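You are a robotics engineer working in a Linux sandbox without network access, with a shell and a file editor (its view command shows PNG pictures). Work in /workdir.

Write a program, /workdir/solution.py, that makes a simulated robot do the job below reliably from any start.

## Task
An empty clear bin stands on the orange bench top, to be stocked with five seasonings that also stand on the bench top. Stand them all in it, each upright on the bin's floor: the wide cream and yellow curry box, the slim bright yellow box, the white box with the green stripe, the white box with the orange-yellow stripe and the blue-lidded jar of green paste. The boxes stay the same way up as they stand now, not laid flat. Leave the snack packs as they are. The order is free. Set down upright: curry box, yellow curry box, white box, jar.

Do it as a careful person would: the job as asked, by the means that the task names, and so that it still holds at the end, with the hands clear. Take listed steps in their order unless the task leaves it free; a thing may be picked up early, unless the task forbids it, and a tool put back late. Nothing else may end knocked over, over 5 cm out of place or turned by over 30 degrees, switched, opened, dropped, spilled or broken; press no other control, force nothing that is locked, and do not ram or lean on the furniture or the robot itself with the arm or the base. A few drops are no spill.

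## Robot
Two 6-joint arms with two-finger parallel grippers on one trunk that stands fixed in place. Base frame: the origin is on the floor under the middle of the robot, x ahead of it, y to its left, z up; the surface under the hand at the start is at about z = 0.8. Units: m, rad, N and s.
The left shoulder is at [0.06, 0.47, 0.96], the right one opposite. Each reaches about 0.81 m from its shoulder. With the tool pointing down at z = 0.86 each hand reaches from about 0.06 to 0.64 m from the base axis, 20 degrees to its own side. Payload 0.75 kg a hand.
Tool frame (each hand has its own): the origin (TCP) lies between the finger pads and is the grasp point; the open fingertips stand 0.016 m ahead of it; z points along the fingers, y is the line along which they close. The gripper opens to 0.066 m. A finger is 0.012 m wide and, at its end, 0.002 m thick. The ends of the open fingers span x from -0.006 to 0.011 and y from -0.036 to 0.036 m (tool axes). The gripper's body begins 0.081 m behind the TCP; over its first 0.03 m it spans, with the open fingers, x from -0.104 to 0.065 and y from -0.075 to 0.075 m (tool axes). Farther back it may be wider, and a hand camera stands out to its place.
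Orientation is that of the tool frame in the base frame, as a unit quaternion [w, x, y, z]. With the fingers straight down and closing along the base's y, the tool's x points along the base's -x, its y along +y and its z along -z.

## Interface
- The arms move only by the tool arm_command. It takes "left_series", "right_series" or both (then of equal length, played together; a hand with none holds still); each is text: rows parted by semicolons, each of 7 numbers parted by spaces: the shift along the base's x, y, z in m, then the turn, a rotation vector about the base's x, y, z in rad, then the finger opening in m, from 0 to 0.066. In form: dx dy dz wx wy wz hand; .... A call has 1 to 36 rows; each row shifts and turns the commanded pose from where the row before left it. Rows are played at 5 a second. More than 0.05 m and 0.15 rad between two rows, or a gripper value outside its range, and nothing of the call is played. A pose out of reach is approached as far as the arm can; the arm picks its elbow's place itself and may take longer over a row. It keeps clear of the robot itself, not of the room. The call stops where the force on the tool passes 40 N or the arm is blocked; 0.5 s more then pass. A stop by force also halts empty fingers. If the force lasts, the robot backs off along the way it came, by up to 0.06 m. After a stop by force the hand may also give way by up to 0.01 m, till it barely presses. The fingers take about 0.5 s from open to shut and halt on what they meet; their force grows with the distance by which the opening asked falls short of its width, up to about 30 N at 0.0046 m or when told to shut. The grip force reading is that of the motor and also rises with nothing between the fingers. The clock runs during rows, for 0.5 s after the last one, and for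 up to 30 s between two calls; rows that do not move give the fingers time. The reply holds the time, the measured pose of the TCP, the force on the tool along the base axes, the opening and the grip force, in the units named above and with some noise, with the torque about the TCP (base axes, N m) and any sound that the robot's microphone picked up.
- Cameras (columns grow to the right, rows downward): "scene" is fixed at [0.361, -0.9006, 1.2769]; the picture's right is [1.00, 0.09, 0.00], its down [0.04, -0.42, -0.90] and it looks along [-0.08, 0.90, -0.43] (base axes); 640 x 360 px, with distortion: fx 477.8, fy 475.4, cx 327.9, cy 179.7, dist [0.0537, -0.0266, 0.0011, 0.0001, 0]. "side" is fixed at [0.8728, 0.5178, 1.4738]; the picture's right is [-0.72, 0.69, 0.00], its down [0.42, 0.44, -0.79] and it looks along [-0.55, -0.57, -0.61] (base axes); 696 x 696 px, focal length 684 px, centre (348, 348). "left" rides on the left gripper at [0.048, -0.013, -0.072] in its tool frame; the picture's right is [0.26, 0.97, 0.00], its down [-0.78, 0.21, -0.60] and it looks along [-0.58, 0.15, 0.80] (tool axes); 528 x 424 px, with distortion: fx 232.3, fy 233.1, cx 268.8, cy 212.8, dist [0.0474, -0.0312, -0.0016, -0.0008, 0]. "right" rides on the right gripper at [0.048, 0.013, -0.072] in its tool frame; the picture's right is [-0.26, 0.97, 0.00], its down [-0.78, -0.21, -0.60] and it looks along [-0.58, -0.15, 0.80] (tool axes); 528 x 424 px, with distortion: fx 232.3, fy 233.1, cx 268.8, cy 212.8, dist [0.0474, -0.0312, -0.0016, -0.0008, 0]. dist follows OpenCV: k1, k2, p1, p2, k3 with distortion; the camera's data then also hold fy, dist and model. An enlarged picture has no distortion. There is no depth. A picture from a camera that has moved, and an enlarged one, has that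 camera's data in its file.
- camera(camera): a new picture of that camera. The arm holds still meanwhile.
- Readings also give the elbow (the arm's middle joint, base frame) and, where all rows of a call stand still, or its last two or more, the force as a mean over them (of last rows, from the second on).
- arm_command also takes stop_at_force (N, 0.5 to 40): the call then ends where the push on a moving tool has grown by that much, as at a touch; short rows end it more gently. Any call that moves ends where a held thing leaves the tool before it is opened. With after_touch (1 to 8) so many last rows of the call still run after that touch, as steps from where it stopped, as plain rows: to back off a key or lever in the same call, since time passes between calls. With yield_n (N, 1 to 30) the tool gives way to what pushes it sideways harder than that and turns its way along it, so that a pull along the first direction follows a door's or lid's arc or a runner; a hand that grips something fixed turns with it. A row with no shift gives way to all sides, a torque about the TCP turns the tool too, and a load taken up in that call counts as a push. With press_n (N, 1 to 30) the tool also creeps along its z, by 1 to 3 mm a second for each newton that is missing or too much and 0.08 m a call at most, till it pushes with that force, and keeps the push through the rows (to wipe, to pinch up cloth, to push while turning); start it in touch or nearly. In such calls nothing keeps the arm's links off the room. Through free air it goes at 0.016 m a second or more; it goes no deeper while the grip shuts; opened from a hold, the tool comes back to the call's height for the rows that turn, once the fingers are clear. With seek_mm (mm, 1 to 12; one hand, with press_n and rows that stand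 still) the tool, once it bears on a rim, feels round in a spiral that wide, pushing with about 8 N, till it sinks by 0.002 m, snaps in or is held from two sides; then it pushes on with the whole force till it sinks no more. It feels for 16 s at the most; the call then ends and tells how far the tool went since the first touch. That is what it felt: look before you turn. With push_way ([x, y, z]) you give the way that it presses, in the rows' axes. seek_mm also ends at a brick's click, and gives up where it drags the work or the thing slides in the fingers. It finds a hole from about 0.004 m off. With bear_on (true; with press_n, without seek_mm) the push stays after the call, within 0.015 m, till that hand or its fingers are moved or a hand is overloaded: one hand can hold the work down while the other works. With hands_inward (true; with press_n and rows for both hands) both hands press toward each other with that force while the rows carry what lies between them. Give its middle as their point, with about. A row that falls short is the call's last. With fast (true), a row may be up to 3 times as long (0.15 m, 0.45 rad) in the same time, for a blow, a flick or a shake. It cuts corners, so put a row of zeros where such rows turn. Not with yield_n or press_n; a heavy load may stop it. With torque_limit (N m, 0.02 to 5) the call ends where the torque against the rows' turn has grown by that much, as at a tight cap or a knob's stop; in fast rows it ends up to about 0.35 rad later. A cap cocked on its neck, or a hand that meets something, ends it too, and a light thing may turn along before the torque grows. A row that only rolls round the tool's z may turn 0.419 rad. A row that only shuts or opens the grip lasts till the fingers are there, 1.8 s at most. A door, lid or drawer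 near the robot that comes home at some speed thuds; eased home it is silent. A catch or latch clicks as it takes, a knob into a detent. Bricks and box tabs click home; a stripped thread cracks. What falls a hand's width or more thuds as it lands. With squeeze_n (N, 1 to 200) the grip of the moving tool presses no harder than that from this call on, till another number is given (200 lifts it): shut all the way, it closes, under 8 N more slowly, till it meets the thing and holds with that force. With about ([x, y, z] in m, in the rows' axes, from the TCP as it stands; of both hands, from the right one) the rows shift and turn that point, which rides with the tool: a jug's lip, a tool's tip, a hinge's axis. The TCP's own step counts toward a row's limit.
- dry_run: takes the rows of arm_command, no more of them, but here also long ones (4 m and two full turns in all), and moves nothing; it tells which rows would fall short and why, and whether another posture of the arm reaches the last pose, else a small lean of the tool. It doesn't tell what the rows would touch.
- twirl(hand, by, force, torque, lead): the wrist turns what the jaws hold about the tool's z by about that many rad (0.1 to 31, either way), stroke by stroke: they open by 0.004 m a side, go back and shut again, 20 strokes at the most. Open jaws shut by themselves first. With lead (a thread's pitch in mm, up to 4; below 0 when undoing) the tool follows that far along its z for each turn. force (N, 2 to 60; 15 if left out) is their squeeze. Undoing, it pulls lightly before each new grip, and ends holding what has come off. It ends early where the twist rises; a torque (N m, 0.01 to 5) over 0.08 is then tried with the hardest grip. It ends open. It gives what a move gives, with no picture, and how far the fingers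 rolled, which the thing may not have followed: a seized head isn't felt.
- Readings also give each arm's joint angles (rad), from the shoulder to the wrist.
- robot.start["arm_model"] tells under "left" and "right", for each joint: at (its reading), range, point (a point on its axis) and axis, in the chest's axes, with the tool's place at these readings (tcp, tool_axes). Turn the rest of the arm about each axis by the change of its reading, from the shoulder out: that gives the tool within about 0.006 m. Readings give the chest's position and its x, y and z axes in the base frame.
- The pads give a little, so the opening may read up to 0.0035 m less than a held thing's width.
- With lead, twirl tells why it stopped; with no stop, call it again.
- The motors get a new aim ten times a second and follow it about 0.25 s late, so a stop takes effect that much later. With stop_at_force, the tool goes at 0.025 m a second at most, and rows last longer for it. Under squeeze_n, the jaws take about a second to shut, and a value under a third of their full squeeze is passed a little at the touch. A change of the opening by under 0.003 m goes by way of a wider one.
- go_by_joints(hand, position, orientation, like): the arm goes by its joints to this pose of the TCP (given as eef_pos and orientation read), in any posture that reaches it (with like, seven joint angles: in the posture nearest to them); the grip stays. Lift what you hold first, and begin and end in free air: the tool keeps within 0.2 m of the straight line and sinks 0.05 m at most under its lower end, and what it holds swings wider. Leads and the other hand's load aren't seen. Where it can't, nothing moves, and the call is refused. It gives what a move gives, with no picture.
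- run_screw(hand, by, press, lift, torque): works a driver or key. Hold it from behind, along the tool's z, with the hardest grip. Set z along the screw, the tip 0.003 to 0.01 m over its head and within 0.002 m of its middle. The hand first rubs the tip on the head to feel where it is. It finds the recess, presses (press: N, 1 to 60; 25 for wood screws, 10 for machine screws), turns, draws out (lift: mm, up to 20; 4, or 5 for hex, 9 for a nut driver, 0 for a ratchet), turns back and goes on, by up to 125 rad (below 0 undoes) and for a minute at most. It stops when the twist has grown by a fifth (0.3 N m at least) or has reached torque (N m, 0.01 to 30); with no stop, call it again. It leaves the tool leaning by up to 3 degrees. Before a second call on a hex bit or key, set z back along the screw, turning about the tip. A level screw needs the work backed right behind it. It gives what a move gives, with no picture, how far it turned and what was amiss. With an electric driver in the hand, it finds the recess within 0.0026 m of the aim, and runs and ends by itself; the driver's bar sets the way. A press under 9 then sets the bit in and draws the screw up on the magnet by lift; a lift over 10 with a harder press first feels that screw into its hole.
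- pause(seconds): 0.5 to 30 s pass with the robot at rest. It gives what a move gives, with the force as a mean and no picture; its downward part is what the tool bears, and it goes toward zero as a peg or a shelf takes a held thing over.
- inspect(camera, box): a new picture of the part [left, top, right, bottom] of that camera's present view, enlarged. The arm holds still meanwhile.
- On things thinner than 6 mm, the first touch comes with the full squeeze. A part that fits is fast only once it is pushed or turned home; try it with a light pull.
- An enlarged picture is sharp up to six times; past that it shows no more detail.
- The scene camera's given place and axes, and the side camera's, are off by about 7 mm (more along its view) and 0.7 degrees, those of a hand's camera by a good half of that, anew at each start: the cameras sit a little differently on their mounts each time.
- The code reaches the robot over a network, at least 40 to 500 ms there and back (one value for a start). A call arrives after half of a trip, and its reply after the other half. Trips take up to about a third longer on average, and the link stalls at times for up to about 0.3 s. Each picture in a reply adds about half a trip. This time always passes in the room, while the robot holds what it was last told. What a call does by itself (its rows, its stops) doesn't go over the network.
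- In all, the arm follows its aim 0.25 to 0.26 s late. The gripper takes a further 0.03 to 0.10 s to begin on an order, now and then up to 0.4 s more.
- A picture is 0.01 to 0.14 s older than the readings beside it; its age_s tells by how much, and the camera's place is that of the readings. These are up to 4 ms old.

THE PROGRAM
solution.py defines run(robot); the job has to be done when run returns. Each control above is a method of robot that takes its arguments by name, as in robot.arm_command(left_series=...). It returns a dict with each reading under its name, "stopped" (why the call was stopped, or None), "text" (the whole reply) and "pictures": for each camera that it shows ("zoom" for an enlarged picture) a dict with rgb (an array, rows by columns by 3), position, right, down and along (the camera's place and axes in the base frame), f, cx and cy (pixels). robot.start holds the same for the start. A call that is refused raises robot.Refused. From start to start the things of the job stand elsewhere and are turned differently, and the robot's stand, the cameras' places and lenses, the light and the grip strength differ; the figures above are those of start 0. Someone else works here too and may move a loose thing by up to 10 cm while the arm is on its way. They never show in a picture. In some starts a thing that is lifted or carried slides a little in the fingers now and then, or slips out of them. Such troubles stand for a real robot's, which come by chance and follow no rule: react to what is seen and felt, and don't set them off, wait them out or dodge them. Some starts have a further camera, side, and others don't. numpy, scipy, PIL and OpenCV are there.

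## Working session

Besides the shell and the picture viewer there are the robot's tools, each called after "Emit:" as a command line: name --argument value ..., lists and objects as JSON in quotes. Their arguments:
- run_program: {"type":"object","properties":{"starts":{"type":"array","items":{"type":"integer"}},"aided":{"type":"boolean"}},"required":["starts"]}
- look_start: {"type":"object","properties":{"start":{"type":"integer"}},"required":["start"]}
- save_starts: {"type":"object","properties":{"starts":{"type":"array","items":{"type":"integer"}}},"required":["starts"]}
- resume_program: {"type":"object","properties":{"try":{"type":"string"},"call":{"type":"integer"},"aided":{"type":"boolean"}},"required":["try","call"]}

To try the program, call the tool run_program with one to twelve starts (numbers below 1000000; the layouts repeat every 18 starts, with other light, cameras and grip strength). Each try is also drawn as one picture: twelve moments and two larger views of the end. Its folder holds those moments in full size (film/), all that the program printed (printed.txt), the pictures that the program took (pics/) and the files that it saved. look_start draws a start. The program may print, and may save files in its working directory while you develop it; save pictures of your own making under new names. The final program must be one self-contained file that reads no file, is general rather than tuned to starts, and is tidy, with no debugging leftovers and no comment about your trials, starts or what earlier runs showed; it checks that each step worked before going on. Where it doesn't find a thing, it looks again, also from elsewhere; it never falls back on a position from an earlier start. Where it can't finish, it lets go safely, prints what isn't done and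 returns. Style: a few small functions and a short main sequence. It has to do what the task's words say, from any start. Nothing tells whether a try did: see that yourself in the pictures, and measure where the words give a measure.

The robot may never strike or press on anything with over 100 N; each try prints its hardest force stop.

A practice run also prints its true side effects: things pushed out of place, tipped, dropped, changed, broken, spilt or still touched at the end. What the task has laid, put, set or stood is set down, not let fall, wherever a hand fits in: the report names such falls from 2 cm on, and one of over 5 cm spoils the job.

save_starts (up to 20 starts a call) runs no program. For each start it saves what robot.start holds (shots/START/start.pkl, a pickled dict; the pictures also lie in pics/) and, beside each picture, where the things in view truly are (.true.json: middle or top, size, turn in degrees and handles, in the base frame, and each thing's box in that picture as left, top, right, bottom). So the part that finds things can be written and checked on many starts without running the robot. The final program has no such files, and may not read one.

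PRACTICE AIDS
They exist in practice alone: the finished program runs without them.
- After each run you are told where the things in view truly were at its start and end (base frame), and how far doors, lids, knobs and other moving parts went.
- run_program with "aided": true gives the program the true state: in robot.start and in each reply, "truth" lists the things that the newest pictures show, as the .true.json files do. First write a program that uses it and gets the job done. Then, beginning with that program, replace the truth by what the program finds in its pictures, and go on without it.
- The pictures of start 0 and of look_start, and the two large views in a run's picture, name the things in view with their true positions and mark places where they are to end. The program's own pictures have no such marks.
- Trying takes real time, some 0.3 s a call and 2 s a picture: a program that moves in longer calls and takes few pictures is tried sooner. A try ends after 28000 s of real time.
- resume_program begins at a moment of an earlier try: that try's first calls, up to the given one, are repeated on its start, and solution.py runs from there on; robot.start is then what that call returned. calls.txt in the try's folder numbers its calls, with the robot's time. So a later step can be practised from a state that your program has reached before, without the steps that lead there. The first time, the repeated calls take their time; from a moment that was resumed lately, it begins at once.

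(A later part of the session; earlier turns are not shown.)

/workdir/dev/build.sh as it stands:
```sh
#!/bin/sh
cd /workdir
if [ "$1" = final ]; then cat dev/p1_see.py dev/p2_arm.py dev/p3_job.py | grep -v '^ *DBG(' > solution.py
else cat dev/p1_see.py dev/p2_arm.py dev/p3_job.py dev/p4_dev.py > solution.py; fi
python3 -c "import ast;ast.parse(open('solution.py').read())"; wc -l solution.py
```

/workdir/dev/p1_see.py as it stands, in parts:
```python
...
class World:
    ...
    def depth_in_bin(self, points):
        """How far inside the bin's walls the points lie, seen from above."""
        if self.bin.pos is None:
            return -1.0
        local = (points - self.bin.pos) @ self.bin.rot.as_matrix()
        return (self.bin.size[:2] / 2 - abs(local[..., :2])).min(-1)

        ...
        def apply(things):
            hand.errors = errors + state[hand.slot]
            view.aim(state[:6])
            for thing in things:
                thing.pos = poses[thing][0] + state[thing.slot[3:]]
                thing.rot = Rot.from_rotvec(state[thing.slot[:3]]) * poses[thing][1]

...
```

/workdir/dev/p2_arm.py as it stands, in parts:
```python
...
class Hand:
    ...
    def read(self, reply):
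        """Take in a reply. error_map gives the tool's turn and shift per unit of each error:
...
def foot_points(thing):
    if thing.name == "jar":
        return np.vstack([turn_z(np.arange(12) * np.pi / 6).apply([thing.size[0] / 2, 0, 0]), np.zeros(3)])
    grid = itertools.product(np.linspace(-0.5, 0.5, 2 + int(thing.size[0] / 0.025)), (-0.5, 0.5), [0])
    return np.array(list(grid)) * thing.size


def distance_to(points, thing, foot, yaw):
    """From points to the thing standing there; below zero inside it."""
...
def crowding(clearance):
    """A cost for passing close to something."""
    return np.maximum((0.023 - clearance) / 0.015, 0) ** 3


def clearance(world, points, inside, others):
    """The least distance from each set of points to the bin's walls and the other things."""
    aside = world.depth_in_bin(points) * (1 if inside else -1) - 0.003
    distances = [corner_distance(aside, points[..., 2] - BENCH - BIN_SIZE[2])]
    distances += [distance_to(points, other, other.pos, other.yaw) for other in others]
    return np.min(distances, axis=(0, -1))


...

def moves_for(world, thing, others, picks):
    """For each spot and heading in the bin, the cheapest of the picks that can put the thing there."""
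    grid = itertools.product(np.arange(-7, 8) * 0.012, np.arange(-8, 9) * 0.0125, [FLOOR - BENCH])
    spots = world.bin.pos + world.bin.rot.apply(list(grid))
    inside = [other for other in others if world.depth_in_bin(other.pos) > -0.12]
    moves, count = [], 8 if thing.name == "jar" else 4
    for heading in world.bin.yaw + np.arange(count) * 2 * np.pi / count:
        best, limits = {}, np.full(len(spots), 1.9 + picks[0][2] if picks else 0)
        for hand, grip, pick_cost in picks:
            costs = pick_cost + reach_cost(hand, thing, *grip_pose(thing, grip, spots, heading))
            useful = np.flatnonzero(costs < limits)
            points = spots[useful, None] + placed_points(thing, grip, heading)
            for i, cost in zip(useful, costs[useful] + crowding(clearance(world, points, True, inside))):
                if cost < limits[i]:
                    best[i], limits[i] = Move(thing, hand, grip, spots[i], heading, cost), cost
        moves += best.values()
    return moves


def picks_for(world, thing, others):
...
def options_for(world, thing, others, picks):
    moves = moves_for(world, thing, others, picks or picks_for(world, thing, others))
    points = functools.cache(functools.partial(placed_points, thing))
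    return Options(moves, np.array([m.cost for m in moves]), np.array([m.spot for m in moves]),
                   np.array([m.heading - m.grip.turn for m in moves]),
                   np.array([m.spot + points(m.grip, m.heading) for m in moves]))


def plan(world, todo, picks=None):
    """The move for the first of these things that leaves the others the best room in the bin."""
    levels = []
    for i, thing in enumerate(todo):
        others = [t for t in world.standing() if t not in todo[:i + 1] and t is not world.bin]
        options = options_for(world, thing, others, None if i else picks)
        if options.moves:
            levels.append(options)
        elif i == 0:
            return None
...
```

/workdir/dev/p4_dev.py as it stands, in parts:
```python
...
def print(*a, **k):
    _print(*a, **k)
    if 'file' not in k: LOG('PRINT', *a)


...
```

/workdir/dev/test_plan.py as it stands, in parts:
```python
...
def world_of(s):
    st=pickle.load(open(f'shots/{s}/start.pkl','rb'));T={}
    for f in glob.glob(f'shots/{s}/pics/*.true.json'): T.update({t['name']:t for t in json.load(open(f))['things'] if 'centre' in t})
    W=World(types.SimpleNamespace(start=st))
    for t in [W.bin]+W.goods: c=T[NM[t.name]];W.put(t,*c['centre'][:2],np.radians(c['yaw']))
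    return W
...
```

```bash
cd /workdir; cat > /tmp/q.py <<'E'
import sys;sys.path.insert(0,'dev')
from test_plan import *
for s in map(int,sys.argv[1:]):
    W=world_of(s);print(s,[(t.name[:2],t.pos[:2].round(3).tolist(),round(np.degrees(t.yaw))) for t in W.goods+[W.bin]])
    for i,t in enumerate(W.goods):
        others=[o for o in W.goods[i+1:]]
        P=picks_for(W,t,others)
        print(' ',t.name[:2],[(h.name[0],round(np.degrees(g.lean)),int(g.depth*1e3),int(g.back*1e3),round(float(c),2)) for h,g,c in P[:6]])
E
python3 /tmp/q.py 14 6 16 8
```

```text
14 [('cu', [0.281, 0.194], 171), ('fi', [0.392, -0.206], -65), ('se', [0.563, -0.187], -58), ('sl', [0.482, 0.179], -115), ('ja', [0.351, 0.457], 84), ('bi', [0.44, 0.002], -90)]
  cu [('l', 20, 36, 0, 0.11), ('l', 0, 36, 20, 0.18), ('l', 10, 36, 20, 0.19), ('l', 30, 36, 0, 0.2), ('l', 20, 28, 0, 0.2), ('l', 10, 36, 0, 0.23)]
  fi [('r', 10, 36, 0, 0.04), ('r', 0, 36, 0, 0.04), ('r', 20, 36, 0, 0.07), ('r', 30, 36, 0, 0.14), ('r', 0, 28, 0, 0.14), ('r', 10, 28, 0, 0.15)]
  se [('r', 0, 36, 0, 1.6), ('r', 10, 36, 0, 1.8), ('r', 0, 28, 0, 1.85), ('r', 0, 36, 20, 1.88), ('r', 10, 28, 0, 2.06), ('r', 20, 36, 0, 2.11)]
  sl [('l', 10, 38, 0, 0.03), ('l', 0, 38, 0, 0.04), ('l', 20, 38, 0, 0.06), ('l', 30, 38, 0, 0.11), ('l', 40, 38, 0, 0.19), ('l', 0, 26, 0, 0.19)]
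  ja [('l', 0, 7, 0, 0.0), ('l', 10, 7, 0, 0.01), ('l', 20, 7, 0, 0.04), ('l', 30, 7, 0, 0.09), ('l', 40, 7, 0, 0.2), ('l', 50, 7, 0, 0.41)]
6 [('cu', [0.379, 0.174], -62), ('fi', [0.284, -0.391], 14), ('se', [0.414, -0.346], -58), ('sl', [0.48, 0.2], -104), ('ja', [0.389, 0.38], 105), ('bi', [0.439, -0.108], -1)]
  cu [('l', 10, 28, 0, 0.18), ('l', 10, 36, 20, 0.18), ('l', 20, 36, 0, 0.19), ('l', 20, 28, 0, 0.26), ('l', 10, 28, 20, 0.3), ('l', 10, 36, 0, 0.32)]
  fi [('r', 0, 36, 0, 0.06), ('r', 0, 28, 0, 0.16), ('r', 0, 36, 20, 0.35), ('r', 0, 20, 0, 0.38), ('r', 0, 28, 20, 0.44), ('r', 10, 28, 0, 0.57)]
  se [('r', 0, 36, 0, 0.03), ('r', 10, 36, 0, 0.05), ('r', 0, 28, 0, 0.15), ('r', 10, 28, 0, 0.16), ('r', 20, 36, 0, 0.19), ('r', 0, 36, 20, 0.2)]
  sl [('l', 0, 38, 0, 0.02), ('l', 10, 38, 0, 0.03), ('l', 0, 38, 0, 0.05), ('l', 20, 38, 0, 0.05), ('l', 10, 38, 0, 0.06), ('l', 20, 38, 0, 0.09)]
  ja [('l', 0, 7, 0, 0.0), ('l', 10, 7, 0, 0.01), ('l', 20, 7, 0, 0.04), ('l', 30, 7, 0, 0.09), ('l', 40, 7, 0, 0.19), ('l', 50, 7, 0, 0.36)]
16 [('cu', [0.315, 0.296], 18), ('fi', [0.358, -0.298], -177), ('se', [0.624, -0.306], -21), ('sl', [0.539, 0.274], -106), ('ja', [0.602, 0.373], 50), ('bi', [0.496, -0.079], 68)]
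  cu [('l', 0, 36, 0, 0.02), ('l', 10, 36, 0, 0.03), ('l', 20, 36, 0, 0.08), ('l', 0, 28, 0, 0.14), ('l', 10, 28, 0, 0.15), ('l', 30, 36, 0, 0.15)]
  fi [('r', 0, 36, 0, 0.02), ('r', 10, 36, 0, 0.04), ('r', 0, 28, 0, 0.13), ('r', 10, 28, 0, 0.14), ('r', 0, 36, 20, 0.18), ('r', 10, 36, 20, 0.21)]
  se [('r', 10, 36, 0, 0.33), ('r', 20, 20, 0, 0.49), ('r', 10, 28, 0, 0.49), ('r', 10, 20, 0, 0.79), ('r', 20, 28, 0, 0.79), ('r', 20, 12, 0, 0.82)]
  sl [('l', 0, 38, 0, 0.02), ('l', 10, 38, 0, 0.03), ('l', 10, 38, 0, 0.06), ('l', 0, 38, 0, 0.07), ('l', 20, 38, 0, 0.08), ('l', 20, 38, 0, 0.09)]
  ja [('l', 20, 7, 0, 0.04), ('l', 10, 7, 0, 0.06), ('l', 30, 7, 0, 0.08), ('l', 40, 7, 0, 0.15), ('l', 50, 7, 0, 0.24), ('l', 0, 7, 0, 1.09)]
8 [('cu', [0.485, 0.125], -70), ('fi', [0.366, -0.477], -145), ('se', [0.538, -0.329], 31), ('sl', [0.588, 0.172], -91), ('ja', [0.444, 0.322], 107), ('bi', [0.386, -0.112], 4)]
  cu [('l', 10, 36, 0, 0.03), ('l', 20, 36, 0, 0.07), ('l', 0, 36, 0, 0.08), ('l', 30, 36, 0, 0.11), ('l', 10, 28, 0, 0.14), ('l', 20, 28, 0, 0.17)]
  fi [('r', 0, 36, 0, 0.02), ('r', 10, 36, 0, 0.05), ('r', 0, 28, 0, 0.13), ('r', 10, 28, 0, 0.15), ('r', 0, 36, 20, 0.18), ('r', 10, 36, 20, 0.22)]
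  se [('r', 10, 36, 0, 0.02), ('r', 0, 36, 0, 0.03), ('r', 20, 36, 0, 0.07), ('r', 0, 28, 0, 0.13), ('r', 10, 28, 0, 0.14), ('r', 20, 28, 0, 0.17)]
  sl [('l', 30, 38, 0, 0.14), ('l', 40, 38, 0, 0.21), ('l', 20, 38, 0, 0.24), ('l', 50, 38, 0, 0.24), ('l', 40, 38, 0, 0.3), ('l', 30, 26, 0, 0.31)]
  ja [('l', 0, 7, 0, 0.0), ('l', 10, 7, 0, 0.01), ('l', 20, 7, 0, 0.04), ('l', 30, 7, 0, 0.09), ('l', 40, 7, 0, 0.15), ('l', 50, 7, 0, 0.3)]
```

```bash
cd /workdir; sed -i 's|"""The move for the first of these things that leaves the others the best room in the bin."""|"""Moves that put these things into the bin in this order, so that each leaves the rest room."""|' dev/p2_arm.py; dev/build.sh; (python3 dev/mock.py 0; python3 dev/mock.py 6 move:chive:0.05:0.03 slide:curry:0.008:5; python3 dev/mock.py 14 bin:curry:0.05:0 ) > /tmp/a.txt 2>&1 & (python3 dev/mock.py 16; python3 dev/mock.py 9 drop:wasabi:0.2;  python3 dev/mock.py 3 drop:five:0.2:lie move:curry:-0.05:0.06) > /tmp/b.txt 2>&1; wait; cat /tmp/a.txt /tmp/b.txt
```

```text
1051 solution.py
All five stand in the bin.
0 cpu 41 robot 315 calls 207 pics 30 in bin 5 [] {'cu': (15, 42), 'wa': (13, 236), 'fi': (14, 92), 'gi': (14, 143), 'ch': (10, 268), 'em': (13, 69)}
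Step given up: the jar is not where it was
All five stand in the bin.
6 cpu 39 robot 310 calls 208 pics 33 in bin 5 ['trouble slide:curry:0.008:5', 'curry box fell 0 mm tilt 4', 'trouble move:chive:0.05:0.03'] {'cu': (6, 215), 'wa': (13, 197), 'fi': (15, 146), 'gi': (14, 39), 'ch': (10, 300), 'em': (4, 120)}
Not set down in the bin: second white box
14 cpu 40 robot 232 calls 154 pics 24 in bin 4 ['trouble bin:curry:0.05:0'] {'cu': (8, 164), 'wa': (14, 147), 'fi': (54, 123), 'gi': (13, 123), 'ch': (10, 191), 'em': (9, 123)}
Not set down in the bin: curry box
16 cpu 32 robot 247 calls 164 pics 28 in bin 4 [] {'cu': (102, 159), 'wa': (12, 156), 'fi': (12, 33), 'gi': (14, 103), 'ch': (10, 202), 'em': (11, 187)}
Step given up: the slim yellow box slipped out
All five stand in the bin.
9 cpu 50 robot 315 calls 213 pics 33 in bin 5 ['trouble drop:wasabi:0.2', 'wasabi box fell 164 mm tilt 4'] {'cu': (14, 35), 'wa': (14, 253), 'fi': (15, 122), 'gi': (14, 136), 'ch': (10, 268), 'em': (5, 222)}
Step given up: the curry box is not where it was
Step given up: the first white box slipped out
Not set down in the bin: curry box, first white box
3 cpu 87 robot 339 calls 243 pics 55 in bin 3 ['trouble move:curry:-0.05:0.06', 'trouble drop:five:0.2:lie', 'five-spice box fell 165 mm tilt 0'] {'cu': (21, 35), 'wa': (12, 240), 'fi': (15, 80), 'gi': (14, 214), 'ch': (10, 329), 'em': (3, 272)}
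```

```bash
cd /workdir; grep -v 'in hand\|move res\|  #' /tmp/mock16.txt | cut -c1-250 | head -30; echo; grep -v 'in hand\|move res\|  #' /tmp/mock14.txt | cut -c1-250 | head -40; echo;  grep -v 'in hand\|move res\|  #' /tmp/mock3.txt | cut -c1-250 | head -30
```

```text
shift [0.2 0.2 0.4]
see #6 l: cu(-1,0,0,1) sl(-9,7,0,7) ja(-19,6,0)
see #8 l: sl(-1,-5,0,3) ja(-5,-7,0)
see #10 l: sl(-1,-6,1,2) ja(-4,-8,0) bi(4,-4,-1,0)
shift [ 0.1 -0.2  0.4]
see #15 r: fi(-6,2,0,-1) se(-17,-1,0,-1)
see #17 r: fi(-2,10,0,0) se(-8,11,0,0)
see #19 r: fi(1,-7,1,0) se(-3,-5,1,0) sl(9,9,0,3) ja(6,8,0) bi(10,15,-1,0)
plan None
plan fi r l0 d36 b0 t0 c0.18 @441,-89 h67|se r l20 d20 b0 t0 c1.01 @535,-88 h67|sl l l20 d26 b0 t0 c0.81 @431,18 h337|ja l l40 d7 b0 t0 c0.42 @505,1 h337
== take 
see #23 r: fi(0,-10,1,1) se(-4,-9,1,0)
see #27 r: fi(-1,-12,0,0) se(-6,-11,1,0)
plan fi r l0 d36 b0 t0 c0.13 @438,-92 h67|se r l20 d20 b0 t0 c0.79 @533,-93 h67|sl l l20 d26 b0 t0 c0.80 @429,14 h337|ja l l40 d7 b0 t0 c0.41 @503,-2 h337
== set_down 
== let_go fi(81,205,4,65) res [-0.   0.   1.1]
see #47 r: fi(1,-13,0,0) sl(5,4,0,5)
== confirm bi
see #51 r: cu(5,-1,0,0) fi(0,-10,0,0) se(-6,-10,1,-1)
see #54 r: fi(0,-10,1,-1) se(-5,-11,1,-1) ja(5,0,-1)
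see #57 r: fi(-1,-8,1,-1) sl(6,-4,0,5)
see #61 l: fi(1,-3,0,0) se(-1,-6,1,0) bi(2,0,0,-1)
plan None
plan se r l20 d20 b0 t0 c0.53 @518,-126 h337|sl l l30 d26 b0 t90 c1.11 @405,-40 h337|ja l l50 d7 b0 t0 c0.46 @528,-39 h292
== confirm bi
see #65 r: cu(3,-2,0,0) fi(2,-3,0,1) se(-2,-2,1,0) bi(2,-3,-1,0)
== take 
see #70 r: se(-3,-4,1,-1)
see #73 r: se(-2,-5,1,0)
plan se r l20 d20 b0 t0 c0.04 @517,-130 h337|sl l l20 d26 b0 t90 c0.88 @422,0 h337|ja l l50 d7 b0 t0 c0.47 @526,-43 h292

shift [0.1 0.2 0.4]
see #6 l: cu(0,2,0,0) sl(-8,5,0,3) ja(-9,-5,0)
see #8 l: sl(-5,3,0,2) ja(-2,-3,-1)
see #10 l: cu(2,-2,1,0) sl(-1,-1,2,0) fi(3,0,0,-1) bi(3,-1,-2,0)
shift [ 0.1 -0.2  0.4]
see #15 r: fi(-5,-6,0,-1)
see #17 r: fi(2,1,1,0) se(6,4,0,0)
see #19 r: cu(3,-1,0,0) fi(1,4,1,0) se(3,4,0,0) sl(2,0,1,1) bi(4,3,-2,0)
plan cu l l20 d20 b20 t0 c0.70 @493,41 h360|fi r l0 d36 b0 t0 c2.20 @381,-18 h360|se r l10 d12 b20 t0 c1.52 @468,-42 h90|sl l l0 d38 b0 t0 c0.05 @380,77 h270|ja l l40 d7 b0 t0 c0.75 @531,-18 h315
== take 
see #26 l: cu(4,0,1,0) sl(1,0,1,0)
see #29 l: cu(3,1,0,0)
plan cu l l20 d20 b20 t0 c0.04 @480,42 h360|fi r l0 d36 b0 t0 c2.14 @380,-17 h360|se r l10 d12 b20 t0 c1.51 @467,-41 h90|sl l l0 d38 b0 t0 c0.11 @355,54 h360|ja l l40 d7 b0 t0 c0.68 @530,-17 h315
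== set_down 
== let_go cu(199,-152,4,9) res [0.  0.  2.6]
see #49 l: cu(2,0,1,0) fi(-1,5,1,0)
== confirm sl
see #52 l: sl(1,1,1,0) bi(3,0,-2,0)
plan fi r l0 d36 b20 t0 c3.04 @430,-33 h89|se r l30 d20 b20 t0 c1.82 @517,-33 h359|sl l l10 d14 b0 t90 c0.97 @417,86 h269|ja l l40 d7 b0 t0 c0.92 @580,74 h314
== confirm bi
see #56 r: cu(2,0,1,0) fi(0,4,1,0) bi(3,3,-2,0)
== take 
see #60 r: cu(2,-1,1,0) fi(1,2,1,0) sl(2,1,1,-2) ja(2,-2,0) bi(2,2,-2,0)
see #64 r: cu(2,-2,1,0) fi(1,2,0,0)
plan fi r l0 d36 b20 t0 c1.46 @441,-43 h359|se r l10 d12 b0 t0 c1.22 @428,-43 h359|sl l l0 d38 b0 t0 c0.80 @416,88 h269|ja l l50 d7 b0 t0 c0.90 @566,-20 h314
== set_down 
== let_go fi(49,162,4,65) res [ 0.  -0.   2.1]
see #85 r: cu(1,-1,1,0) fi(1,1,0,0) se(1,3,1,0) bi(2,1,-2,0)
plan None
plan sl l l0 d38 b0 t0 c0.80 @416,86 h269|ja l l50 d7 b0 t0 c0.90 @554,-33 h314
== confirm bi
see #93 l: cu(1,0,1,0) fi(1,1,0,0) se(1,3,1,1) sl(1,-1,1,-1) bi(2,0,-2,0)
== take 
see #96 l: cu(1,1,1,0) fi(2,1,1,0) se(2,3,1,1) sl(1,0,1,-1) bi(1,-1,-2,0)
see #100 l: cu(1,2,1,0) fi(2,2,1,0) se(2,3,1,1) sl(1,0,1,0) bi(1,-1,-2,0)
plan sl l l0 d38 b0 t0 c1.63 @415,84 h270|ja l l50 d7 b0 t0 c0.91 @553,-35 h315
== set_down 
== let_go sl(-66,-94,5,25) res [ 0.  -0.   2.8]
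see #119 l: cu(1,1,1,0) fi(1,1,1,0) se(2,3,1,1) sl(1,0,0,-1) bi(2,-1,-2,0)
plan None

shift [0.2 0.2 0.4]
see #8 l: 
see #10 l: ja(2,12,0)
see #12 l: ja(-1,-5,1) cu(0,-5,0,0) sl(-4,-5,0,4) bi(1,-6,-1,0)
shift [ 0.1 -0.2  0.4]
see #17 r: bi(2,-3,-2,0) fi(0,-2,1,0) se(0,-3,0,2)
see #19 r: se(2,-3,1,1) bi(2,-3,-2,0)
see #21 r: cu(2,-3,0,0) se(0,-1,1,0) sl(0,-4,0,5) bi(2,-2,-2,0)
plan cu r l30 d36 b20 t0 c0.48 @387,-162 h353|fi r l0 d36 b0 t0 c0.09 @389,-250 h443|se r l0 d36 b0 t0 c0.61 @306,-241 h353|sl l l30 d26 b0 t90 c0.75 @332,-106 h263|ja l l50 d7 b0 t0 c0.94 @417,-102 h263
== take 
see #26 r: cu(0,-2,0,0) sl(-1,-4,0,4) bi(2,-2,-2,0)
see #29 r: 
PRINT Step given up: the curry box is not where it was
== confirm cu
see #41 l: se(-2,4,1,-2) ja(1,-3,0) bi(1,-1,-2,0) cu(3,-1,0,0)
== confirm fi
see #45 r: fi(2,1,0,1) se(-1,3,1,-1)
== confirm sl
see #50 l: sl(1,0,0,1)
plan None
plan fi r l0 d36 b0 t0 c0.03 @345,-220 h353|se r l0 d36 b0 t0 c0.09 @390,-136 h443|sl l l30 d14 b0 t90 c1.18 @324,-79 h263|ja l l40 d7 b0 t0 c0.56 @305,-140 h263
== confirm bi
see #55 r: fi(3,1,0,0) se(2,0,0,0) sl(1,-1,0,2) bi(3,0,-2,0)
== take 
see #59 r: fi(1,1,0,0) sl(1,-2,0,3) ja(2,-4,-1) bi(2,0,-2,0)
see #63 r: fi(1,0,0,0) bi(2,0,-2,0)
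plan fi r l0 d36 b0 t0 c0.12 @409,-175 h353|se r l0 d36 b0 t0 c0.16 @318,-241 h443|sl l l30 d26 b0 t90 c0.65 @332,-104 h263|ja l l50 d7 b0 t0 c0.83 @417,-100 h263
== set_down 
PRINT Step given up: the first white box slipped out
== confirm cu
```

```bash
cd /workdir; python3 - <<'E'
s=open('dev/p2_arm.py').read()
s=s.replace('''def moves_for(world, thing, others, picks):''','''def moves_for(world, thing, others, picks, limit):''')
s=s.replace('''np.full(len(spots), 1.9 + picks[0][2] if picks else 0)''','''np.full(len(spots), limit + picks[0][2] if picks else 0)''')
s=s.replace('''            for i, cost in zip(useful, costs[useful] + crowding(clearance(world, points, True, inside))):
''','''            room = clearance(world, points, True, inside)
            for i, cost in zip(useful, costs[useful] + crowding(room) + 9 * (room < 0.002)):
''')
s=s.replace('''    moves = moves_for(world, thing, others, picks or picks_for(world, thing, others))
''','''    picks = picks or picks_for(world, thing, others)
    moves = moves_for(world, thing, others, picks, 2.5) or moves_for(world, thing, others, picks, 5.0)
''')
open('dev/p2_arm.py','w').write(s)
E
cat > dev/test_moved.py <<'E'
import sys;sys.path.insert(0,'dev')
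from test_plan import *
for s in map(int,sys.argv[1:]):
    rng=np.random.default_rng(s);out=[]
    for i in range(5):
      for k in range(4):
        W=world_of(s);t=W.goods[i]
        for _ in range(50):
            a=rng.uniform(0,2*np.pi);p=t.pos+rng.uniform(.05,.1)*np.array([np.cos(a),np.sin(a),0])
            F=p+t.rot.apply(foot_points(t))
            if W.depth_in_bin(F).max()<-.015 and all(distance_to(F+[0,0,.01],o,o.pos,o.yaw).min()>.015 for o in W.goods if o is not t) and .22<F[:,0].min() and F[:,0].max()<.75 and abs(F[:,1]).max()<.62: break
        t.pos=p
        o=options_for(W,t,W.goods[i+1:],None)
        c=o.costs.min() if o.moves else 99
        if c>2: out.append('%s%s:%.1f'%(t.name[:2],(p[:2]*1e3).astype(int).tolist(),c))
    print(s,' '.join(out),flush=True)
E
(python3 dev/test_moved.py 0 1 2 3 4 5 6 7 8 > /tmp/tp0.txt &  python3 dev/test_moved.py 9 10 11 12 13 14 15 16 17 > /tmp/tp1.txt; wait); cat /tmp/tp0.txt /tmp/tp1.txt
```

```text
0 
1 cu[368, 128]:99.0
2 
3 cu[369, 102]:2.8 cu[341, -4]:99.0 cu[375, 110]:2.8 cu[310, 15]:99.0 se[514, -286]:99.0
4 
5 
6 
7 
8 
9 
10 cu[320, 216]:2.2
11 
12 
13 
14 
15 
16 se[668, -253]:4.1
17 
```

```bash
cd /workdir; dev/build.sh; (python3 dev/mock.py 16; python3 dev/mock.py 8 move:ginger:0.05:-0.03 ) > /tmp/a.txt 2>&1 & (python3 dev/mock.py 3 drop:five:0.2:lie move:curry:-0.02:0.06) > /tmp/b.txt 2>&1; wait; cat /tmp/a.txt /tmp/b.txt; grep -v 'in hand\|move res\|  #' /tmp/mock3.txt | cut -c1-200 | sed -n 9,70p
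```

```text
1053 solution.py
All five stand in the bin.
16 cpu 47 robot 305 calls 199 pics 33 in bin 5 [] {'cu': (4, 279), 'wa': (15, 244), 'fi': (13, 112), 'gi': (14, 156), 'ch': (10, 259), 'em': (8, 59)}
Step given up: the first white box is not where it was
All five stand in the bin.
8 cpu 42 robot 316 calls 216 pics 35 in bin 5 ['trouble move:ginger:0.05:-0.03'] {'cu': (14, 41), 'wa': (13, 220), 'fi': (15, 164), 'gi': (15, 115), 'ch': (10, 266), 'em': (9, 69)}
Step given up: the curry box is not where it was
Step given up: the first white box slipped out
Not set down in the bin: first white box
3 cpu 89 robot 370 calls 264 pics 57 in bin 4 ['trouble move:curry:-0.02:0.06', 'trouble drop:five:0.2:lie', 'five-spice box fell 165 mm tilt 0'] {'cu': (15, 72), 'wa': (6, 346), 'fi': (14, 124), 'gi': (14, 252), 'ch': (10, 323), 'em': (10, 94)}
plan cu r l30 d36 b20 t0 c0.90 @339,-157 h173|fi r l0 d36 b0 t0 c0.10 @318,-242 h443|se r l0 d36 b0 t0 c0.61 @401,-251 h353|sl l l30 d26 b0 t90 c0.75 @332,-106 h263|ja l l50 d7 b0 t0 c0.94 @417,-102 h
== take 
see #26 r: cu(0,-2,0,0) sl(-1,-4,0,4) bi(2,-2,-2,0)
see #29 r: 
PRINT Step given up: the curry box is not where it was
== confirm cu
see #41 l: se(-2,4,1,-2) ja(1,-2,0) bi(1,0,-2,0) cu(3,-1,0,0)
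== confirm fi
see #45 r: fi(2,2,0,1) se(-1,3,1,-1)
== confirm sl
see #50 l: sl(1,0,0,1)
plan cu l l20 d12 b20 t0 c3.31 @319,-116 h263|fi r l0 d36 b0 t0 c0.04 @400,-150 h353|se r l0 d36 b0 t0 c0.08 @379,-236 h443|sl l l40 d14 b0 t90 c1.22 @382,-98 h263|ja l l50 d7 b0 t0 c2.05 @286,-201 h3
== take 
see #54 l: cu(3,0,0,0) sl(0,0,0,0) ja(-1,-2,0)
see #57 l: cu(3,0,0,0) sl(-2,0,0,-1) ja(-1,-2,-1)
plan cu l l20 d12 b20 t0 c2.25 @319,-115 h264|fi r l0 d36 b0 t0 c0.04 @400,-149 h354|se r l0 d36 b0 t0 c0.09 @379,-235 h444|sl l l40 d14 b0 t90 c1.16 @381,-97 h264|ja l l50 d7 b0 t0 c1.96 @286,-200 h3
== set_down 
== let_go cu(23,-247,4,87) res [ 0.  -0.   2.6]
see #77 l: cu(2,1,1,0) fi(2,4,0,-1) bi(2,-1,-3,0)
plan fi r l0 d36 b0 t0 c0.04 @400,-162 h353|se r l0 d36 b0 t0 c0.18 @390,-249 h443|sl l l40 d14 b0 t90 c2.13 @372,-84 h263|ja l l50 d7 b0 t0 c1.41 @442,-104 h308
== confirm bi
see #83 r: cu(2,1,0,1) fi(4,3,0,0) se(3,3,0,1) sl(0,0,1,0) bi(3,1,-3,0)
== take 
see #87 r: fi(2,2,0,0) sl(-1,-1,1,2) ja(0,-3,-1) bi(2,2,-3,0)
see #91 r: fi(1,2,0,0) bi(1,2,-3,0)
plan fi r l0 d36 b0 t0 c0.02 @398,-160 h354|se r l0 d36 b0 t0 c0.15 @389,-247 h444|sl l l40 d14 b0 t90 c1.96 @370,-81 h264|ja l l40 d7 b0 t0 c1.33 @441,-101 h309
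== set_down 
PRINT Step given up: the first white box slipped out
== confirm cu
see #106 r: cu(1,1,0,0) se(-1,3,1,0) sl(-2,-1,1,6) ja(-1,-5,0) bi(2,2,-3,0)
== confirm fi
see #108 r: cu(1,0,0,0) se(-1,3,1,0) bi(2,3,-3,0)
see #110 r: cu(1,0,0,0) sl(-3,-2,1,5) ja(-1,-6,0) bi(1,3,-3,0)
see #114 r: 
see #117 l: ja(0,-5,0)
see #119 l: sl(-2,-2,1,2)
see #121 l: cu(2,0,0,0) sl(-2,-4,1,0) ja(0,-5,0)
see #125 r: se(-1,2,1,1) sl(-2,-3,1,2) bi(1,2,-3,0)
see #127 r: cu(2,0,0,0) se(0,2,1,1)
see #129 r: cu(2,0,0,0) sl(-2,-4,1,3) ja(0,-6,0) bi(1,1,-3,0)
see #134 l: se(-1,2,1,1) sl(-2,-3,1,3) ja(0,-4,-1)
see #136 l: ja(0,-3,-1)
see #138 l: se(-1,3,1,-1) sl(-2,-1,1,2) ja(1,-2,-1) bi(1,-1,-3,0)
see #142 r: cu(0,-1,0,0) se(-1,2,1,-1) bi(1,0,-3,0)
see #144 r: se(0,2,1,0)
see #146 r: cu(2,1,0,0) se(-1,2,1,0) ja(0,-3,-1) bi(3,1,-3,0)
see #149 l: 
see #151 l: ja(1,-2,-1)
see #153 l: cu(2,1,0,0) ja(1,-3,-1) bi(3,-1,-3,0)
see #157 r: se(0,0,1,1) bi(2,0,-3,0)
see #159 r: se(0,0,1,0) bi(2,1,-3,0)
see #161 r: se(0,2,1,0) sl(0,-2,1,4) bi(2,1,-3,0)
plan se r l0 d36 b0 t0 c0.07 @379,-234 h443|sl l l40 d14 b0 t90 c1.25 @382,-96 h263|ja l l50 d7 b0 t0 c1.22 @440,-115 h308
== take 
see #166 r: se(0,2,1,0)
see #169 r: se(0,2,1,0)
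plan se r l0 d36 b0 t0 c0.00 @379,-234 h444|sl l l40 d14 b0 t90 c1.25 @382,-96 h264|ja l l50 d7 b0 t0 c1.21 @440,-115 h309
== set_down 
== let_go se(72,118,25,36 T90) res [ 0.  -0.   3.7]
see #189 r: se(1,1,0,0) sl(-1,-3,1,3) ja(1,-2,-1) bi(2,2,-3,0)
== confirm cu
see #193 r: cu(2,1,0,0) se(1,2,0,0) sl(-1,-3,1,4) bi(2,1,-3,0)
```

Emit:
run_program --starts '[9,14,12,23,16,6,3,8,18,19,20,22]' --aided true

```text
start 9: the program ran to its end; ended at 367 s after 206 calls; force stops 0; side effects: none; picture: runs/010_start9/film.png
truly, at the start (base frame, m): curry box middle [0.327, 0.33, 0.836], turned -134.0 degrees; empty bin top [0.404, 0.001, 0.804], turned -96.0 degrees; wasabi box middle [0.507, 0.188, 0.857], turned -124.0 degrees; five-spice box middle [0.306, -0.387, 0.835], turned 55.0 degrees; ginger powder box middle [0.503, -0.358, 0.835], turned -165.0 degrees; chive paste jar middle [0.524, 0.32, 0.861], turned -87.0 degrees; empty bin middle [0.404, 0.001, 0.85], turned -96.0 degrees
truly, at the end (base frame, m): curry box middle [0.351, 0.043, 0.84], turned 176.0 degrees; empty bin top [0.404, 0.001, 0.804], turned -96.0 degrees; wasabi box middle [0.312, -0.023, 0.861], turned 173.0 degrees; five-spice box middle [0.375, -0.045, 0.839], turned 84.0 degrees; ginger powder box middle [0.458, -0.04, 0.839], turned 174.0 degrees; chive paste jar middle [0.469, 0.029, 0.865], turned -78.0 degrees
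truly, parts that move: left bench drawer slides from 0 (shut) to 380 (open) mm: 0 at the start, 0 to 0 on the way, 0 at the end; right bench drawer slides from 0 (shut) to 380 (open) mm: 0 at the start, 0 to 0 on the way, 0 at the end; scan key slides from 0 (shut) to 2 (open) mm: -0 at the start, -0 to -0 on the way, -0 at the end
All five stand in the bin.

start 14: the program ran to its end; ended at 384 s after 221 calls; force stops 0; side effects: none; picture: runs/010_start14/film.png
truly, at the start (base frame, m): curry box middle [0.281, 0.194, 0.836], turned 171.0 degrees; empty bin top [0.44, 0.002, 0.804], turned -90.0 degrees; wasabi box middle [0.482, 0.179, 0.857], turned -115.0 degrees; five-spice box middle [0.392, -0.206, 0.835], turned -65.0 degrees; ginger powder box middle [0.563, -0.187, 0.835], turned -58.0 degrees; chive paste jar middle [0.351, 0.457, 0.861], turned 84.0 degrees; empty bin middle [0.44, 0.002, 0.85], turned -90.0 degrees; cocoa biscuit pack middle [0.699, -0.072, 0.81], turned 34.0 degrees
truly, at the end (base frame, m): curry box middle [0.479, 0.037, 0.84], turned -179.0 degrees; empty bin top [0.44, 0.002, 0.804], turned -90.0 degrees; wasabi box middle [0.377, -0.069, 0.861], turned -90.0 degrees; five-spice box middle [0.467, -0.047, 0.839], turned -90.0 degrees; ginger powder box middle [0.377, -0.008, 0.839], turned -180.0 degrees; chive paste jar middle [0.365, 0.063, 0.865], turned -6.0 degrees
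truly, parts that move: left bench drawer slides from 0 (shut) to 380 (open) mm: 0 at the start, 0 to 0 on the way, 0 at the end; right bench drawer slides from 0 (shut) to 380 (open) mm: 0 at the start, 0 to 0 on the way, 0 at the end; scan key slides from 0 (shut) to 2 (open) mm: -0 at the start, -0 to -0 on the way, -0 at the end
Step given up: the curry box is not where it was
All five stand in the bin.

start 12: the program ran to its end; ended at 410 s after 218 calls; force stops 0; side effects: none; picture: runs/010_start12/film.png
truly, at the start (base frame, m): curry box middle [0.403, 0.268, 0.836], turned 174.0 degrees; empty bin top [0.435, -0.031, 0.804], turned 1.0 degrees; wasabi box middle [0.539, 0.198, 0.857], turned 47.0 degrees; five-spice box middle [0.369, -0.357, 0.835], turned -115.0 degrees; ginger powder box middle [0.56, -0.321, 0.835], turned -100.0 degrees; chive paste jar middle [0.353, 0.396, 0.861], turned -70.0 degrees; empty bin middle [0.435, -0.031, 0.85], turned 1.0 degrees
truly, at the end (base frame, m): curry box middle [0.4, 0.019, 0.84], turned -180.0 degrees; empty bin top [0.435, -0.031, 0.804], turned 1.0 degrees; wasabi box middle [0.385, 0.07, 0.861], turned 1.0 degrees; five-spice box middle [0.402, -0.07, 0.839], turned -89.0 degrees; ginger powder box middle [0.481, -0.079, 0.839], turned -179.0 degrees; chive paste jar middle [0.508, 0.043, 0.865], turned -85.0 degrees
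truly, parts that move: left bench drawer slides from 0 (shut) to 380 (open) mm: 0 at the start, 0 to 0 on the way, 0 at the end
Step given up: the jar is not where it was
All five stand in the bin.

start 23: the program ran to its end; ended at 338 s after 196 calls; force stops 0; side effects: none; picture: runs/010_start23/film.png
truly, at the start (base frame, m): curry box middle [0.262, 0.154, 0.836], turned 134.0 degrees; empty bin top [0.423, -0.072, 0.804], turned 87.0 degrees; wasabi box middle [0.523, 0.126, 0.857], turned -51.0 degrees; five-spice box middle [0.34, -0.419, 0.835], turned -140.0 degrees; ginger powder box middle [0.569, -0.36, 0.835], turned -104.0 degrees; chive paste jar middle [0.534, 0.317, 0.861], turned -131.0 degrees; empty bin middle [0.423, -0.072, 0.85], turned 87.0 degrees; cocoa biscuit pack middle [0.699, -0.172, 0.81], turned 34.0 degrees
truly, at the end (base frame, m): curry box middle [0.363, -0.034, 0.84], turned 86.0 degrees; empty bin top [0.423, -0.072, 0.804], turned 87.0 degrees; wasabi box middle [0.437, -0.014, 0.861], turned -94.0 degrees; five-spice box middle [0.484, -0.085, 0.839], turned 176.0 degrees; ginger powder box middle [0.409, -0.106, 0.839], turned -93.0 degrees; chive paste jar middle [0.331, -0.138, 0.865], turned -118.0 degrees
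truly, parts that move: left bench drawer slides from 0 (shut) to 380 (open) mm: 0 at the start, 0 to 0 on the way, 0 at the end; right bench drawer slides from 0 (shut) to 380 (open) mm: 0 at the start, 0 to 0 on the way, 0 at the end; scan key slides from 0 (shut) to 2 (open) mm: -0 at the start, -0 to -0 on the way, -0 at the end
All five stand in the bin.

start 16: the program ran to its end; ended at 345 s after 193 calls; force stops 0; side effects: none; picture: runs/010_start16/film.png
truly, at the start (base frame, m): curry box middle [0.315, 0.296, 0.836], turned 18.0 degrees; empty bin top [0.496, -0.079, 0.804], turned 68.0 degrees; wasabi box middle [0.539, 0.274, 0.857], turned -106.0 degrees; five-spice box middle [0.358, -0.298, 0.835], turned -177.0 degrees; ginger powder box middle [0.624, -0.306, 0.835], turned -21.0 degrees; chive paste jar middle [0.602, 0.373, 0.861], turned 50.0 degrees; empty bin middle [0.496, -0.079, 0.85], turned 68.0 degrees; right bench drawer middle [0.47, -0.35, 0.645], slid to 0.0 (shut 0.0, open 0.38); cocoa biscuit pack middle [0.749, -0.072, 0.81], turned 34.0 degrees
truly, at the end (base frame, m): curry box middle [0.466, -0.015, 0.84], turned -23.0 degrees; empty bin top [0.493, -0.078, 0.804], turned 68.0 degrees; wasabi box middle [0.393, -0.044, 0.861], turned 161.0 degrees; five-spice box middle [0.457, -0.101, 0.839], turned -113.0 degrees; ginger powder box middle [0.536, -0.133, 0.839], turned -23.0 degrees; chive paste jar middle [0.397, -0.116, 0.865], turned -48.0 degrees
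truly, parts that move: right bench drawer slides from 0 (shut) to 380 (open) mm: 0 at the start, 0 to 0 on the way, 0 at the end; left bench drawer slides from 0 (shut) to 380 (open) mm: 0 at the start, 0 to 0 on the way, 0 at the end; scan key slides from 0 (shut) to 2 (open) mm: -0 at the start, -0 to -0 on the way, -0 at the end
All five stand in the bin.

start 6: the program ran to its end; ended at 339 s after 199 calls; force stops 0; side effects: none; picture: runs/010_start6/film.png
truly, at the start (base frame, m): curry box middle [0.379, 0.174, 0.836], turned -62.0 degrees; empty bin top [0.439, -0.108, 0.804], turned -1.0 degrees; wasabi box middle [0.48, 0.2, 0.857], turned -104.0 degrees; five-spice box middle [0.284, -0.391, 0.835], turned 14.0 degrees; ginger powder box middle [0.414, -0.346, 0.835], turned -58.0 degrees; chive paste jar middle [0.389, 0.38, 0.861], turned 105.0 degrees; empty bin middle [0.439, -0.108, 0.85], turned -1.0 degrees; left bench drawer middle [0.42, 0.28, 0.645], slid to 0.0 (shut 0.0, open 0.38); cocoa biscuit pack middle [0.704, 0.14, 0.81], turned -124.0 degrees; cocoa biscuit pack middle [0.699, -0.122, 0.81], turned 34.0 degrees; right bench drawer middle [0.419, -0.4, 0.645], slid to 0.0 (shut 0.0, open 0.38)
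truly, at the end (base frame, m): curry box middle [0.388, -0.058, 0.84], turned -91.0 degrees; empty bin top [0.437, -0.105, 0.804], turned -1.0 degrees; wasabi box middle [0.45, -0.006, 0.861], turned -92.0 degrees; five-spice box middle [0.473, -0.154, 0.839], turned -2.0 degrees; ginger powder box middle [0.475, -0.066, 0.839], turned -2.0 degrees; chive paste jar middle [0.373, -0.163, 0.865], turned 22.0 degrees
truly, parts that move: left bench drawer slides from 0 (shut) to 380 (open) mm: 0 at the start, 0 to 0 on the way, 0 at the end; right bench drawer slides from 0 (shut) to 380 (open) mm: 0 at the start, 0 to 0 on the way, 0 at the end; scan key slides from 0 (shut) to 2 (open) mm: -0 at the start, -0 to -0 on the way, -0 at the end
All five stand in the bin.

start 3: the program ran to its end; ended at 361 s after 189 calls; force stops 0; side effects: none; picture: runs/010_start3/film.png
truly, at the start (base frame, m): curry box middle [0.316, 0.071, 0.836], turned -3.0 degrees; empty bin top [0.359, -0.183, 0.804], turned -6.0 degrees; wasabi box middle [0.578, 0.126, 0.857], turned -100.0 degrees; five-spice box middle [0.318, -0.429, 0.835], turned -118.0 degrees; ginger powder box middle [0.553, -0.325, 0.835], turned 66.0 degrees; chive paste jar middle [0.383, 0.218, 0.861], turned -38.0 degrees; empty bin middle [0.359, -0.183, 0.85], turned -6.0 degrees; right bench drawer middle [0.42, -0.45, 0.645], slid to 0.0 (shut 0.0, open 0.38); cocoa biscuit pack middle [0.704, 0.09, 0.81], turned -124.0 degrees; cocoa biscuit pack middle [0.699, -0.172, 0.81], turned 34.0 degrees; left bench drawer middle [0.42, 0.23, 0.645], slid to 0.0 (shut 0.0, open 0.38); onion rusk bag middle [0.819, -0.423, 0.958], turned -90.0 degrees; sponge middle [0.7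, -0.57, 0.816]
truly, at the end (base frame, m): curry box middle [0.396, -0.15, 0.84], turned -6.0 degrees; empty bin top [0.359, -0.182, 0.804], turned -6.0 degrees; wasabi box middle [0.308, -0.085, 0.861], turned 174.0 degrees; five-spice box middle [0.391, -0.236, 0.839], turned -96.0 degrees; ginger powder box middle [0.307, -0.224, 0.839], turned -6.0 degrees; chive paste jar middle [0.402, -0.097, 0.865], turned -86.0 degrees; empty bin middle [0.359, -0.182, 0.85], turned -6.0 degrees
truly, parts that move: right bench drawer slides from 0 (shut) to 380 (open) mm: 0 at the start, 0 to 0 on the way, 0 at the end; left bench drawer slides from 0 (shut) to 380 (open) mm: 0 at the start, 0 to 0 on the way, 0 at the end
All five stand in the bin.

start 8: the program ran to its end; ended at 347 s after 200 calls; force stops 0; side effects: none; picture: runs/010_start8/film.png
truly, at the start (base frame, m): curry box middle [0.485, 0.125, 0.836], turned -70.0 degrees; empty bin top [0.386, -0.112, 0.804], turned 4.0 degrees; wasabi box middle [0.588, 0.172, 0.857], turned -91.0 degrees; five-spice box middle [0.366, -0.477, 0.835], turned -145.0 degrees; ginger powder box middle [0.538, -0.329, 0.835], turned 31.0 degrees; chive paste jar middle [0.444, 0.322, 0.861], turned 107.0 degrees; empty bin middle [0.386, -0.112, 0.85], turned 4.0 degrees; left bench drawer middle [0.47, 0.23, 0.645], slid to 0.0 (shut 0.0, open 0.38)
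truly, at the end (base frame, m): curry box middle [0.349, -0.131, 0.84], turned -86.0 degrees; empty bin top [0.386, -0.112, 0.804], turned 4.0 degrees; wasabi box middle [0.403, -0.024, 0.861], turned -175.0 degrees; five-spice box middle [0.432, -0.067, 0.839], turned -176.0 degrees; ginger powder box middle [0.435, -0.157, 0.839], turned 4.0 degrees; chive paste jar middle [0.317, -0.025, 0.865], turned 50.0 degrees
truly, parts that move: left bench drawer slides from 0 (shut) to 380 (open) mm: 0 at the start, 0 to 0 on the way, 0 at the end; scan key slides from 0 (shut) to 2 (open) mm: -0 at the start, -0 to -0 on the way, -0 at the end
All five stand in the bin.

start 18: the program ran to its end; ended at 388 s after 238 calls; force stops 0; side effects: none; picture: runs/010_start18/film.png
truly, at the start (base frame, m): curry box middle [0.409, 0.122, 0.836], turned 121.0 degrees; empty bin top [0.367, -0.094, 0.804], turned 92.0 degrees; wasabi box middle [0.447, 0.24, 0.857], turned -39.0 degrees; five-spice box middle [0.305, -0.383, 0.835], turned -89.0 degrees; ginger powder box middle [0.541, -0.369, 0.835], turned 74.0 degrees; chive paste jar middle [0.488, 0.35, 0.861], turned -174.0 degrees; empty bin middle [0.367, -0.094, 0.85], turned 92.0 degrees; cocoa biscuit pack middle [0.699, -0.172, 0.81], turned 34.0 degrees; left bench drawer middle [0.42, 0.23, 0.645], slid to 0.0 (shut 0.0, open 0.38); cocoa biscuit pack middle [0.704, 0.09, 0.81], turned -124.0 degrees; right bench drawer middle [0.419, -0.45, 0.645], slid to 0.0 (shut 0.0, open 0.38); onion rusk bag middle [0.818, -0.424, 0.958], turned -90.0 degrees; cocoa biscuit pack middle [0.808, -0.188, 0.849], turned 180.0 degrees
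truly, at the end (base frame, m): curry box middle [0.332, -0.083, 0.84], turned 92.0 degrees; empty bin top [0.367, -0.094, 0.804], turned 92.0 degrees; wasabi box middle [0.279, -0.05, 0.861], turned 1.0 degrees; five-spice box middle [0.412, -0.054, 0.839], turned -178.0 degrees; ginger powder box middle [0.42, -0.141, 0.839], turned 92.0 degrees; chive paste jar middle [0.283, -0.139, 0.865], turned 96.0 degrees
truly, parts that move: left bench drawer slides from 0 (shut) to 380 (open) mm: 0 at the start, 0 to 0 on the way, 0 at the end; right bench drawer slides from 0 (shut) to 380 (open) mm: 0 at the start, 0 to 0 on the way, 0 at the end; scan key slides from 0 (shut) to 2 (open) mm: -0 at the start, -0 to -0 on the way, -0 at the end
Step given up: the jar slipped out
All five stand in the bin.

start 19: the program ran to its end; ended at 401 s after 250 calls; force stops 0; side effects: none; picture: runs/010_start19/film.png
truly, at the start (base frame, m): curry box middle [0.417, 0.144, 0.836], turned -15.0 degrees; empty bin top [0.359, -0.038, 0.804], turned 91.0 degrees; wasabi box middle [0.533, 0.28, 0.857], turned 149.0 degrees; five-spice box middle [0.349, -0.414, 0.835], turned -164.0 degrees; ginger powder box middle [0.379, -0.322, 0.835], turned 138.0 degrees; chive paste jar middle [0.436, 0.293, 0.861], turned -160.0 degrees; empty bin middle [0.359, -0.038, 0.85], turned 91.0 degrees; cocoa biscuit pack middle [0.704, 0.14, 0.81], turned -124.0 degrees; cocoa biscuit pack middle [0.699, -0.122, 0.81], turned 34.0 degrees
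truly, at the end (base frame, m): curry box middle [0.309, -0.004, 0.84], turned 1.0 degrees; empty bin top [0.359, -0.038, 0.804], turned 91.0 degrees; wasabi box middle [0.422, 0.035, 0.861], turned 91.0 degrees; five-spice box middle [0.335, -0.088, 0.839], turned -89.0 degrees; ginger powder box middle [0.421, -0.07, 0.839], turned -179.0 degrees; chive paste jar middle [0.273, -0.063, 0.865], turned -172.0 degrees
truly, parts that move: left bench drawer slides from 0 (shut) to 380 (open) mm: 0 at the start, 0 to 0 on the way, 0 at the end; right bench drawer slides from 0 (shut) to 380 (open) mm: 0 at the start, 0 to 0 on the way, 0 at the end; scan key slides from 0 (shut) to 2 (open) mm: -0 at the start, -0 to -0 on the way, -0 at the end
Step given up: the curry box slipped out
All five stand in the bin.

start 20: the program ran to its end; ended at 340 s after 193 calls; force stops 0; side effects: none; picture: runs/010_start20/film.png
truly, at the start (base frame, m): curry box middle [0.332, 0.323, 0.836], turned -83.0 degrees; empty bin top [0.356, -0.04, 0.804], turned -2.0 degrees; wasabi box middle [0.543, 0.152, 0.857], turned 61.0 degrees; five-spice box middle [0.363, -0.295, 0.835], turned 94.0 degrees; ginger powder box middle [0.492, -0.27, 0.835], turned -26.0 degrees; chive paste jar middle [0.459, 0.325, 0.861], turned -69.0 degrees; empty bin middle [0.356, -0.04, 0.85], turned -2.0 degrees; cocoa biscuit pack middle [0.699, -0.122, 0.81], turned 34.0 degrees; left bench drawer middle [0.42, 0.28, 0.645], slid to 0.0 (shut 0.0, open 0.38); cocoa biscuit pack middle [0.704, 0.14, 0.81], turned -124.0 degrees
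truly, at the end (base frame, m): curry box middle [0.405, -0.005, 0.84], turned -3.0 degrees; empty bin top [0.356, -0.04, 0.804], turned -2.0 degrees; wasabi box middle [0.385, 0.05, 0.861], turned -2.0 degrees; five-spice box middle [0.402, -0.09, 0.839], turned -2.0 degrees; ginger powder box middle [0.319, -0.091, 0.839], turned 88.0 degrees; chive paste jar middle [0.3, 0.038, 0.865], turned -176.0 degrees
truly, parts that move: left bench drawer slides from 0 (shut) to 380 (open) mm: 0 at the start, 0 to 0 on the way, 0 at the end; scan key slides from 0 (shut) to 2 (open) mm: -0 at the start, -0 to -0 on the way, -0 at the end
All five stand in the bin.

start 22: the program ran to its end; ended at 395 s after 249 calls; force stops 0; side effects: none; picture: runs/010_start22/film.png
truly, at the start (base frame, m): curry box middle [0.336, 0.168, 0.836], turned 137.0 degrees; empty bin top [0.394, -0.043, 0.804], turned 83.0 degrees; wasabi box middle [0.49, 0.172, 0.857], turned -30.0 degrees; five-spice box middle [0.253, -0.367, 0.835], turned 91.0 degrees; ginger powder box middle [0.419, -0.401, 0.835], turned 120.0 degrees; chive paste jar middle [0.374, 0.417, 0.861], turned -109.0 degrees; empty bin middle [0.394, -0.043, 0.85], turned 83.0 degrees
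truly, at the end (base frame, m): curry box middle [0.351, -0.003, 0.84], turned 172.0 degrees; empty bin top [0.394, -0.043, 0.804], turned 83.0 degrees; wasabi box middle [0.356, 0.049, 0.861], turned -7.0 degrees; five-spice box middle [0.339, -0.086, 0.839], turned 82.0 degrees; ginger powder box middle [0.451, -0.085, 0.839], turned 173.0 degrees; chive paste jar middle [0.46, 0.008, 0.865], turned -146.0 degrees
truly, parts that move: left bench drawer slides from 0 (shut) to 380 (open) mm: 0 at the start, 0 to 0 on the way, 0 at the end; right bench drawer slides from 0 (shut) to 380 (open) mm: 0 at the start, 0 to 0 on the way, 0 at the end; scan key slides from 0 (shut) to 2 (open) mm: -0 at the start, -0 to -0 on the way, -0 at the end
Step given up: the jar is not where it was
All five stand in the bin.
```

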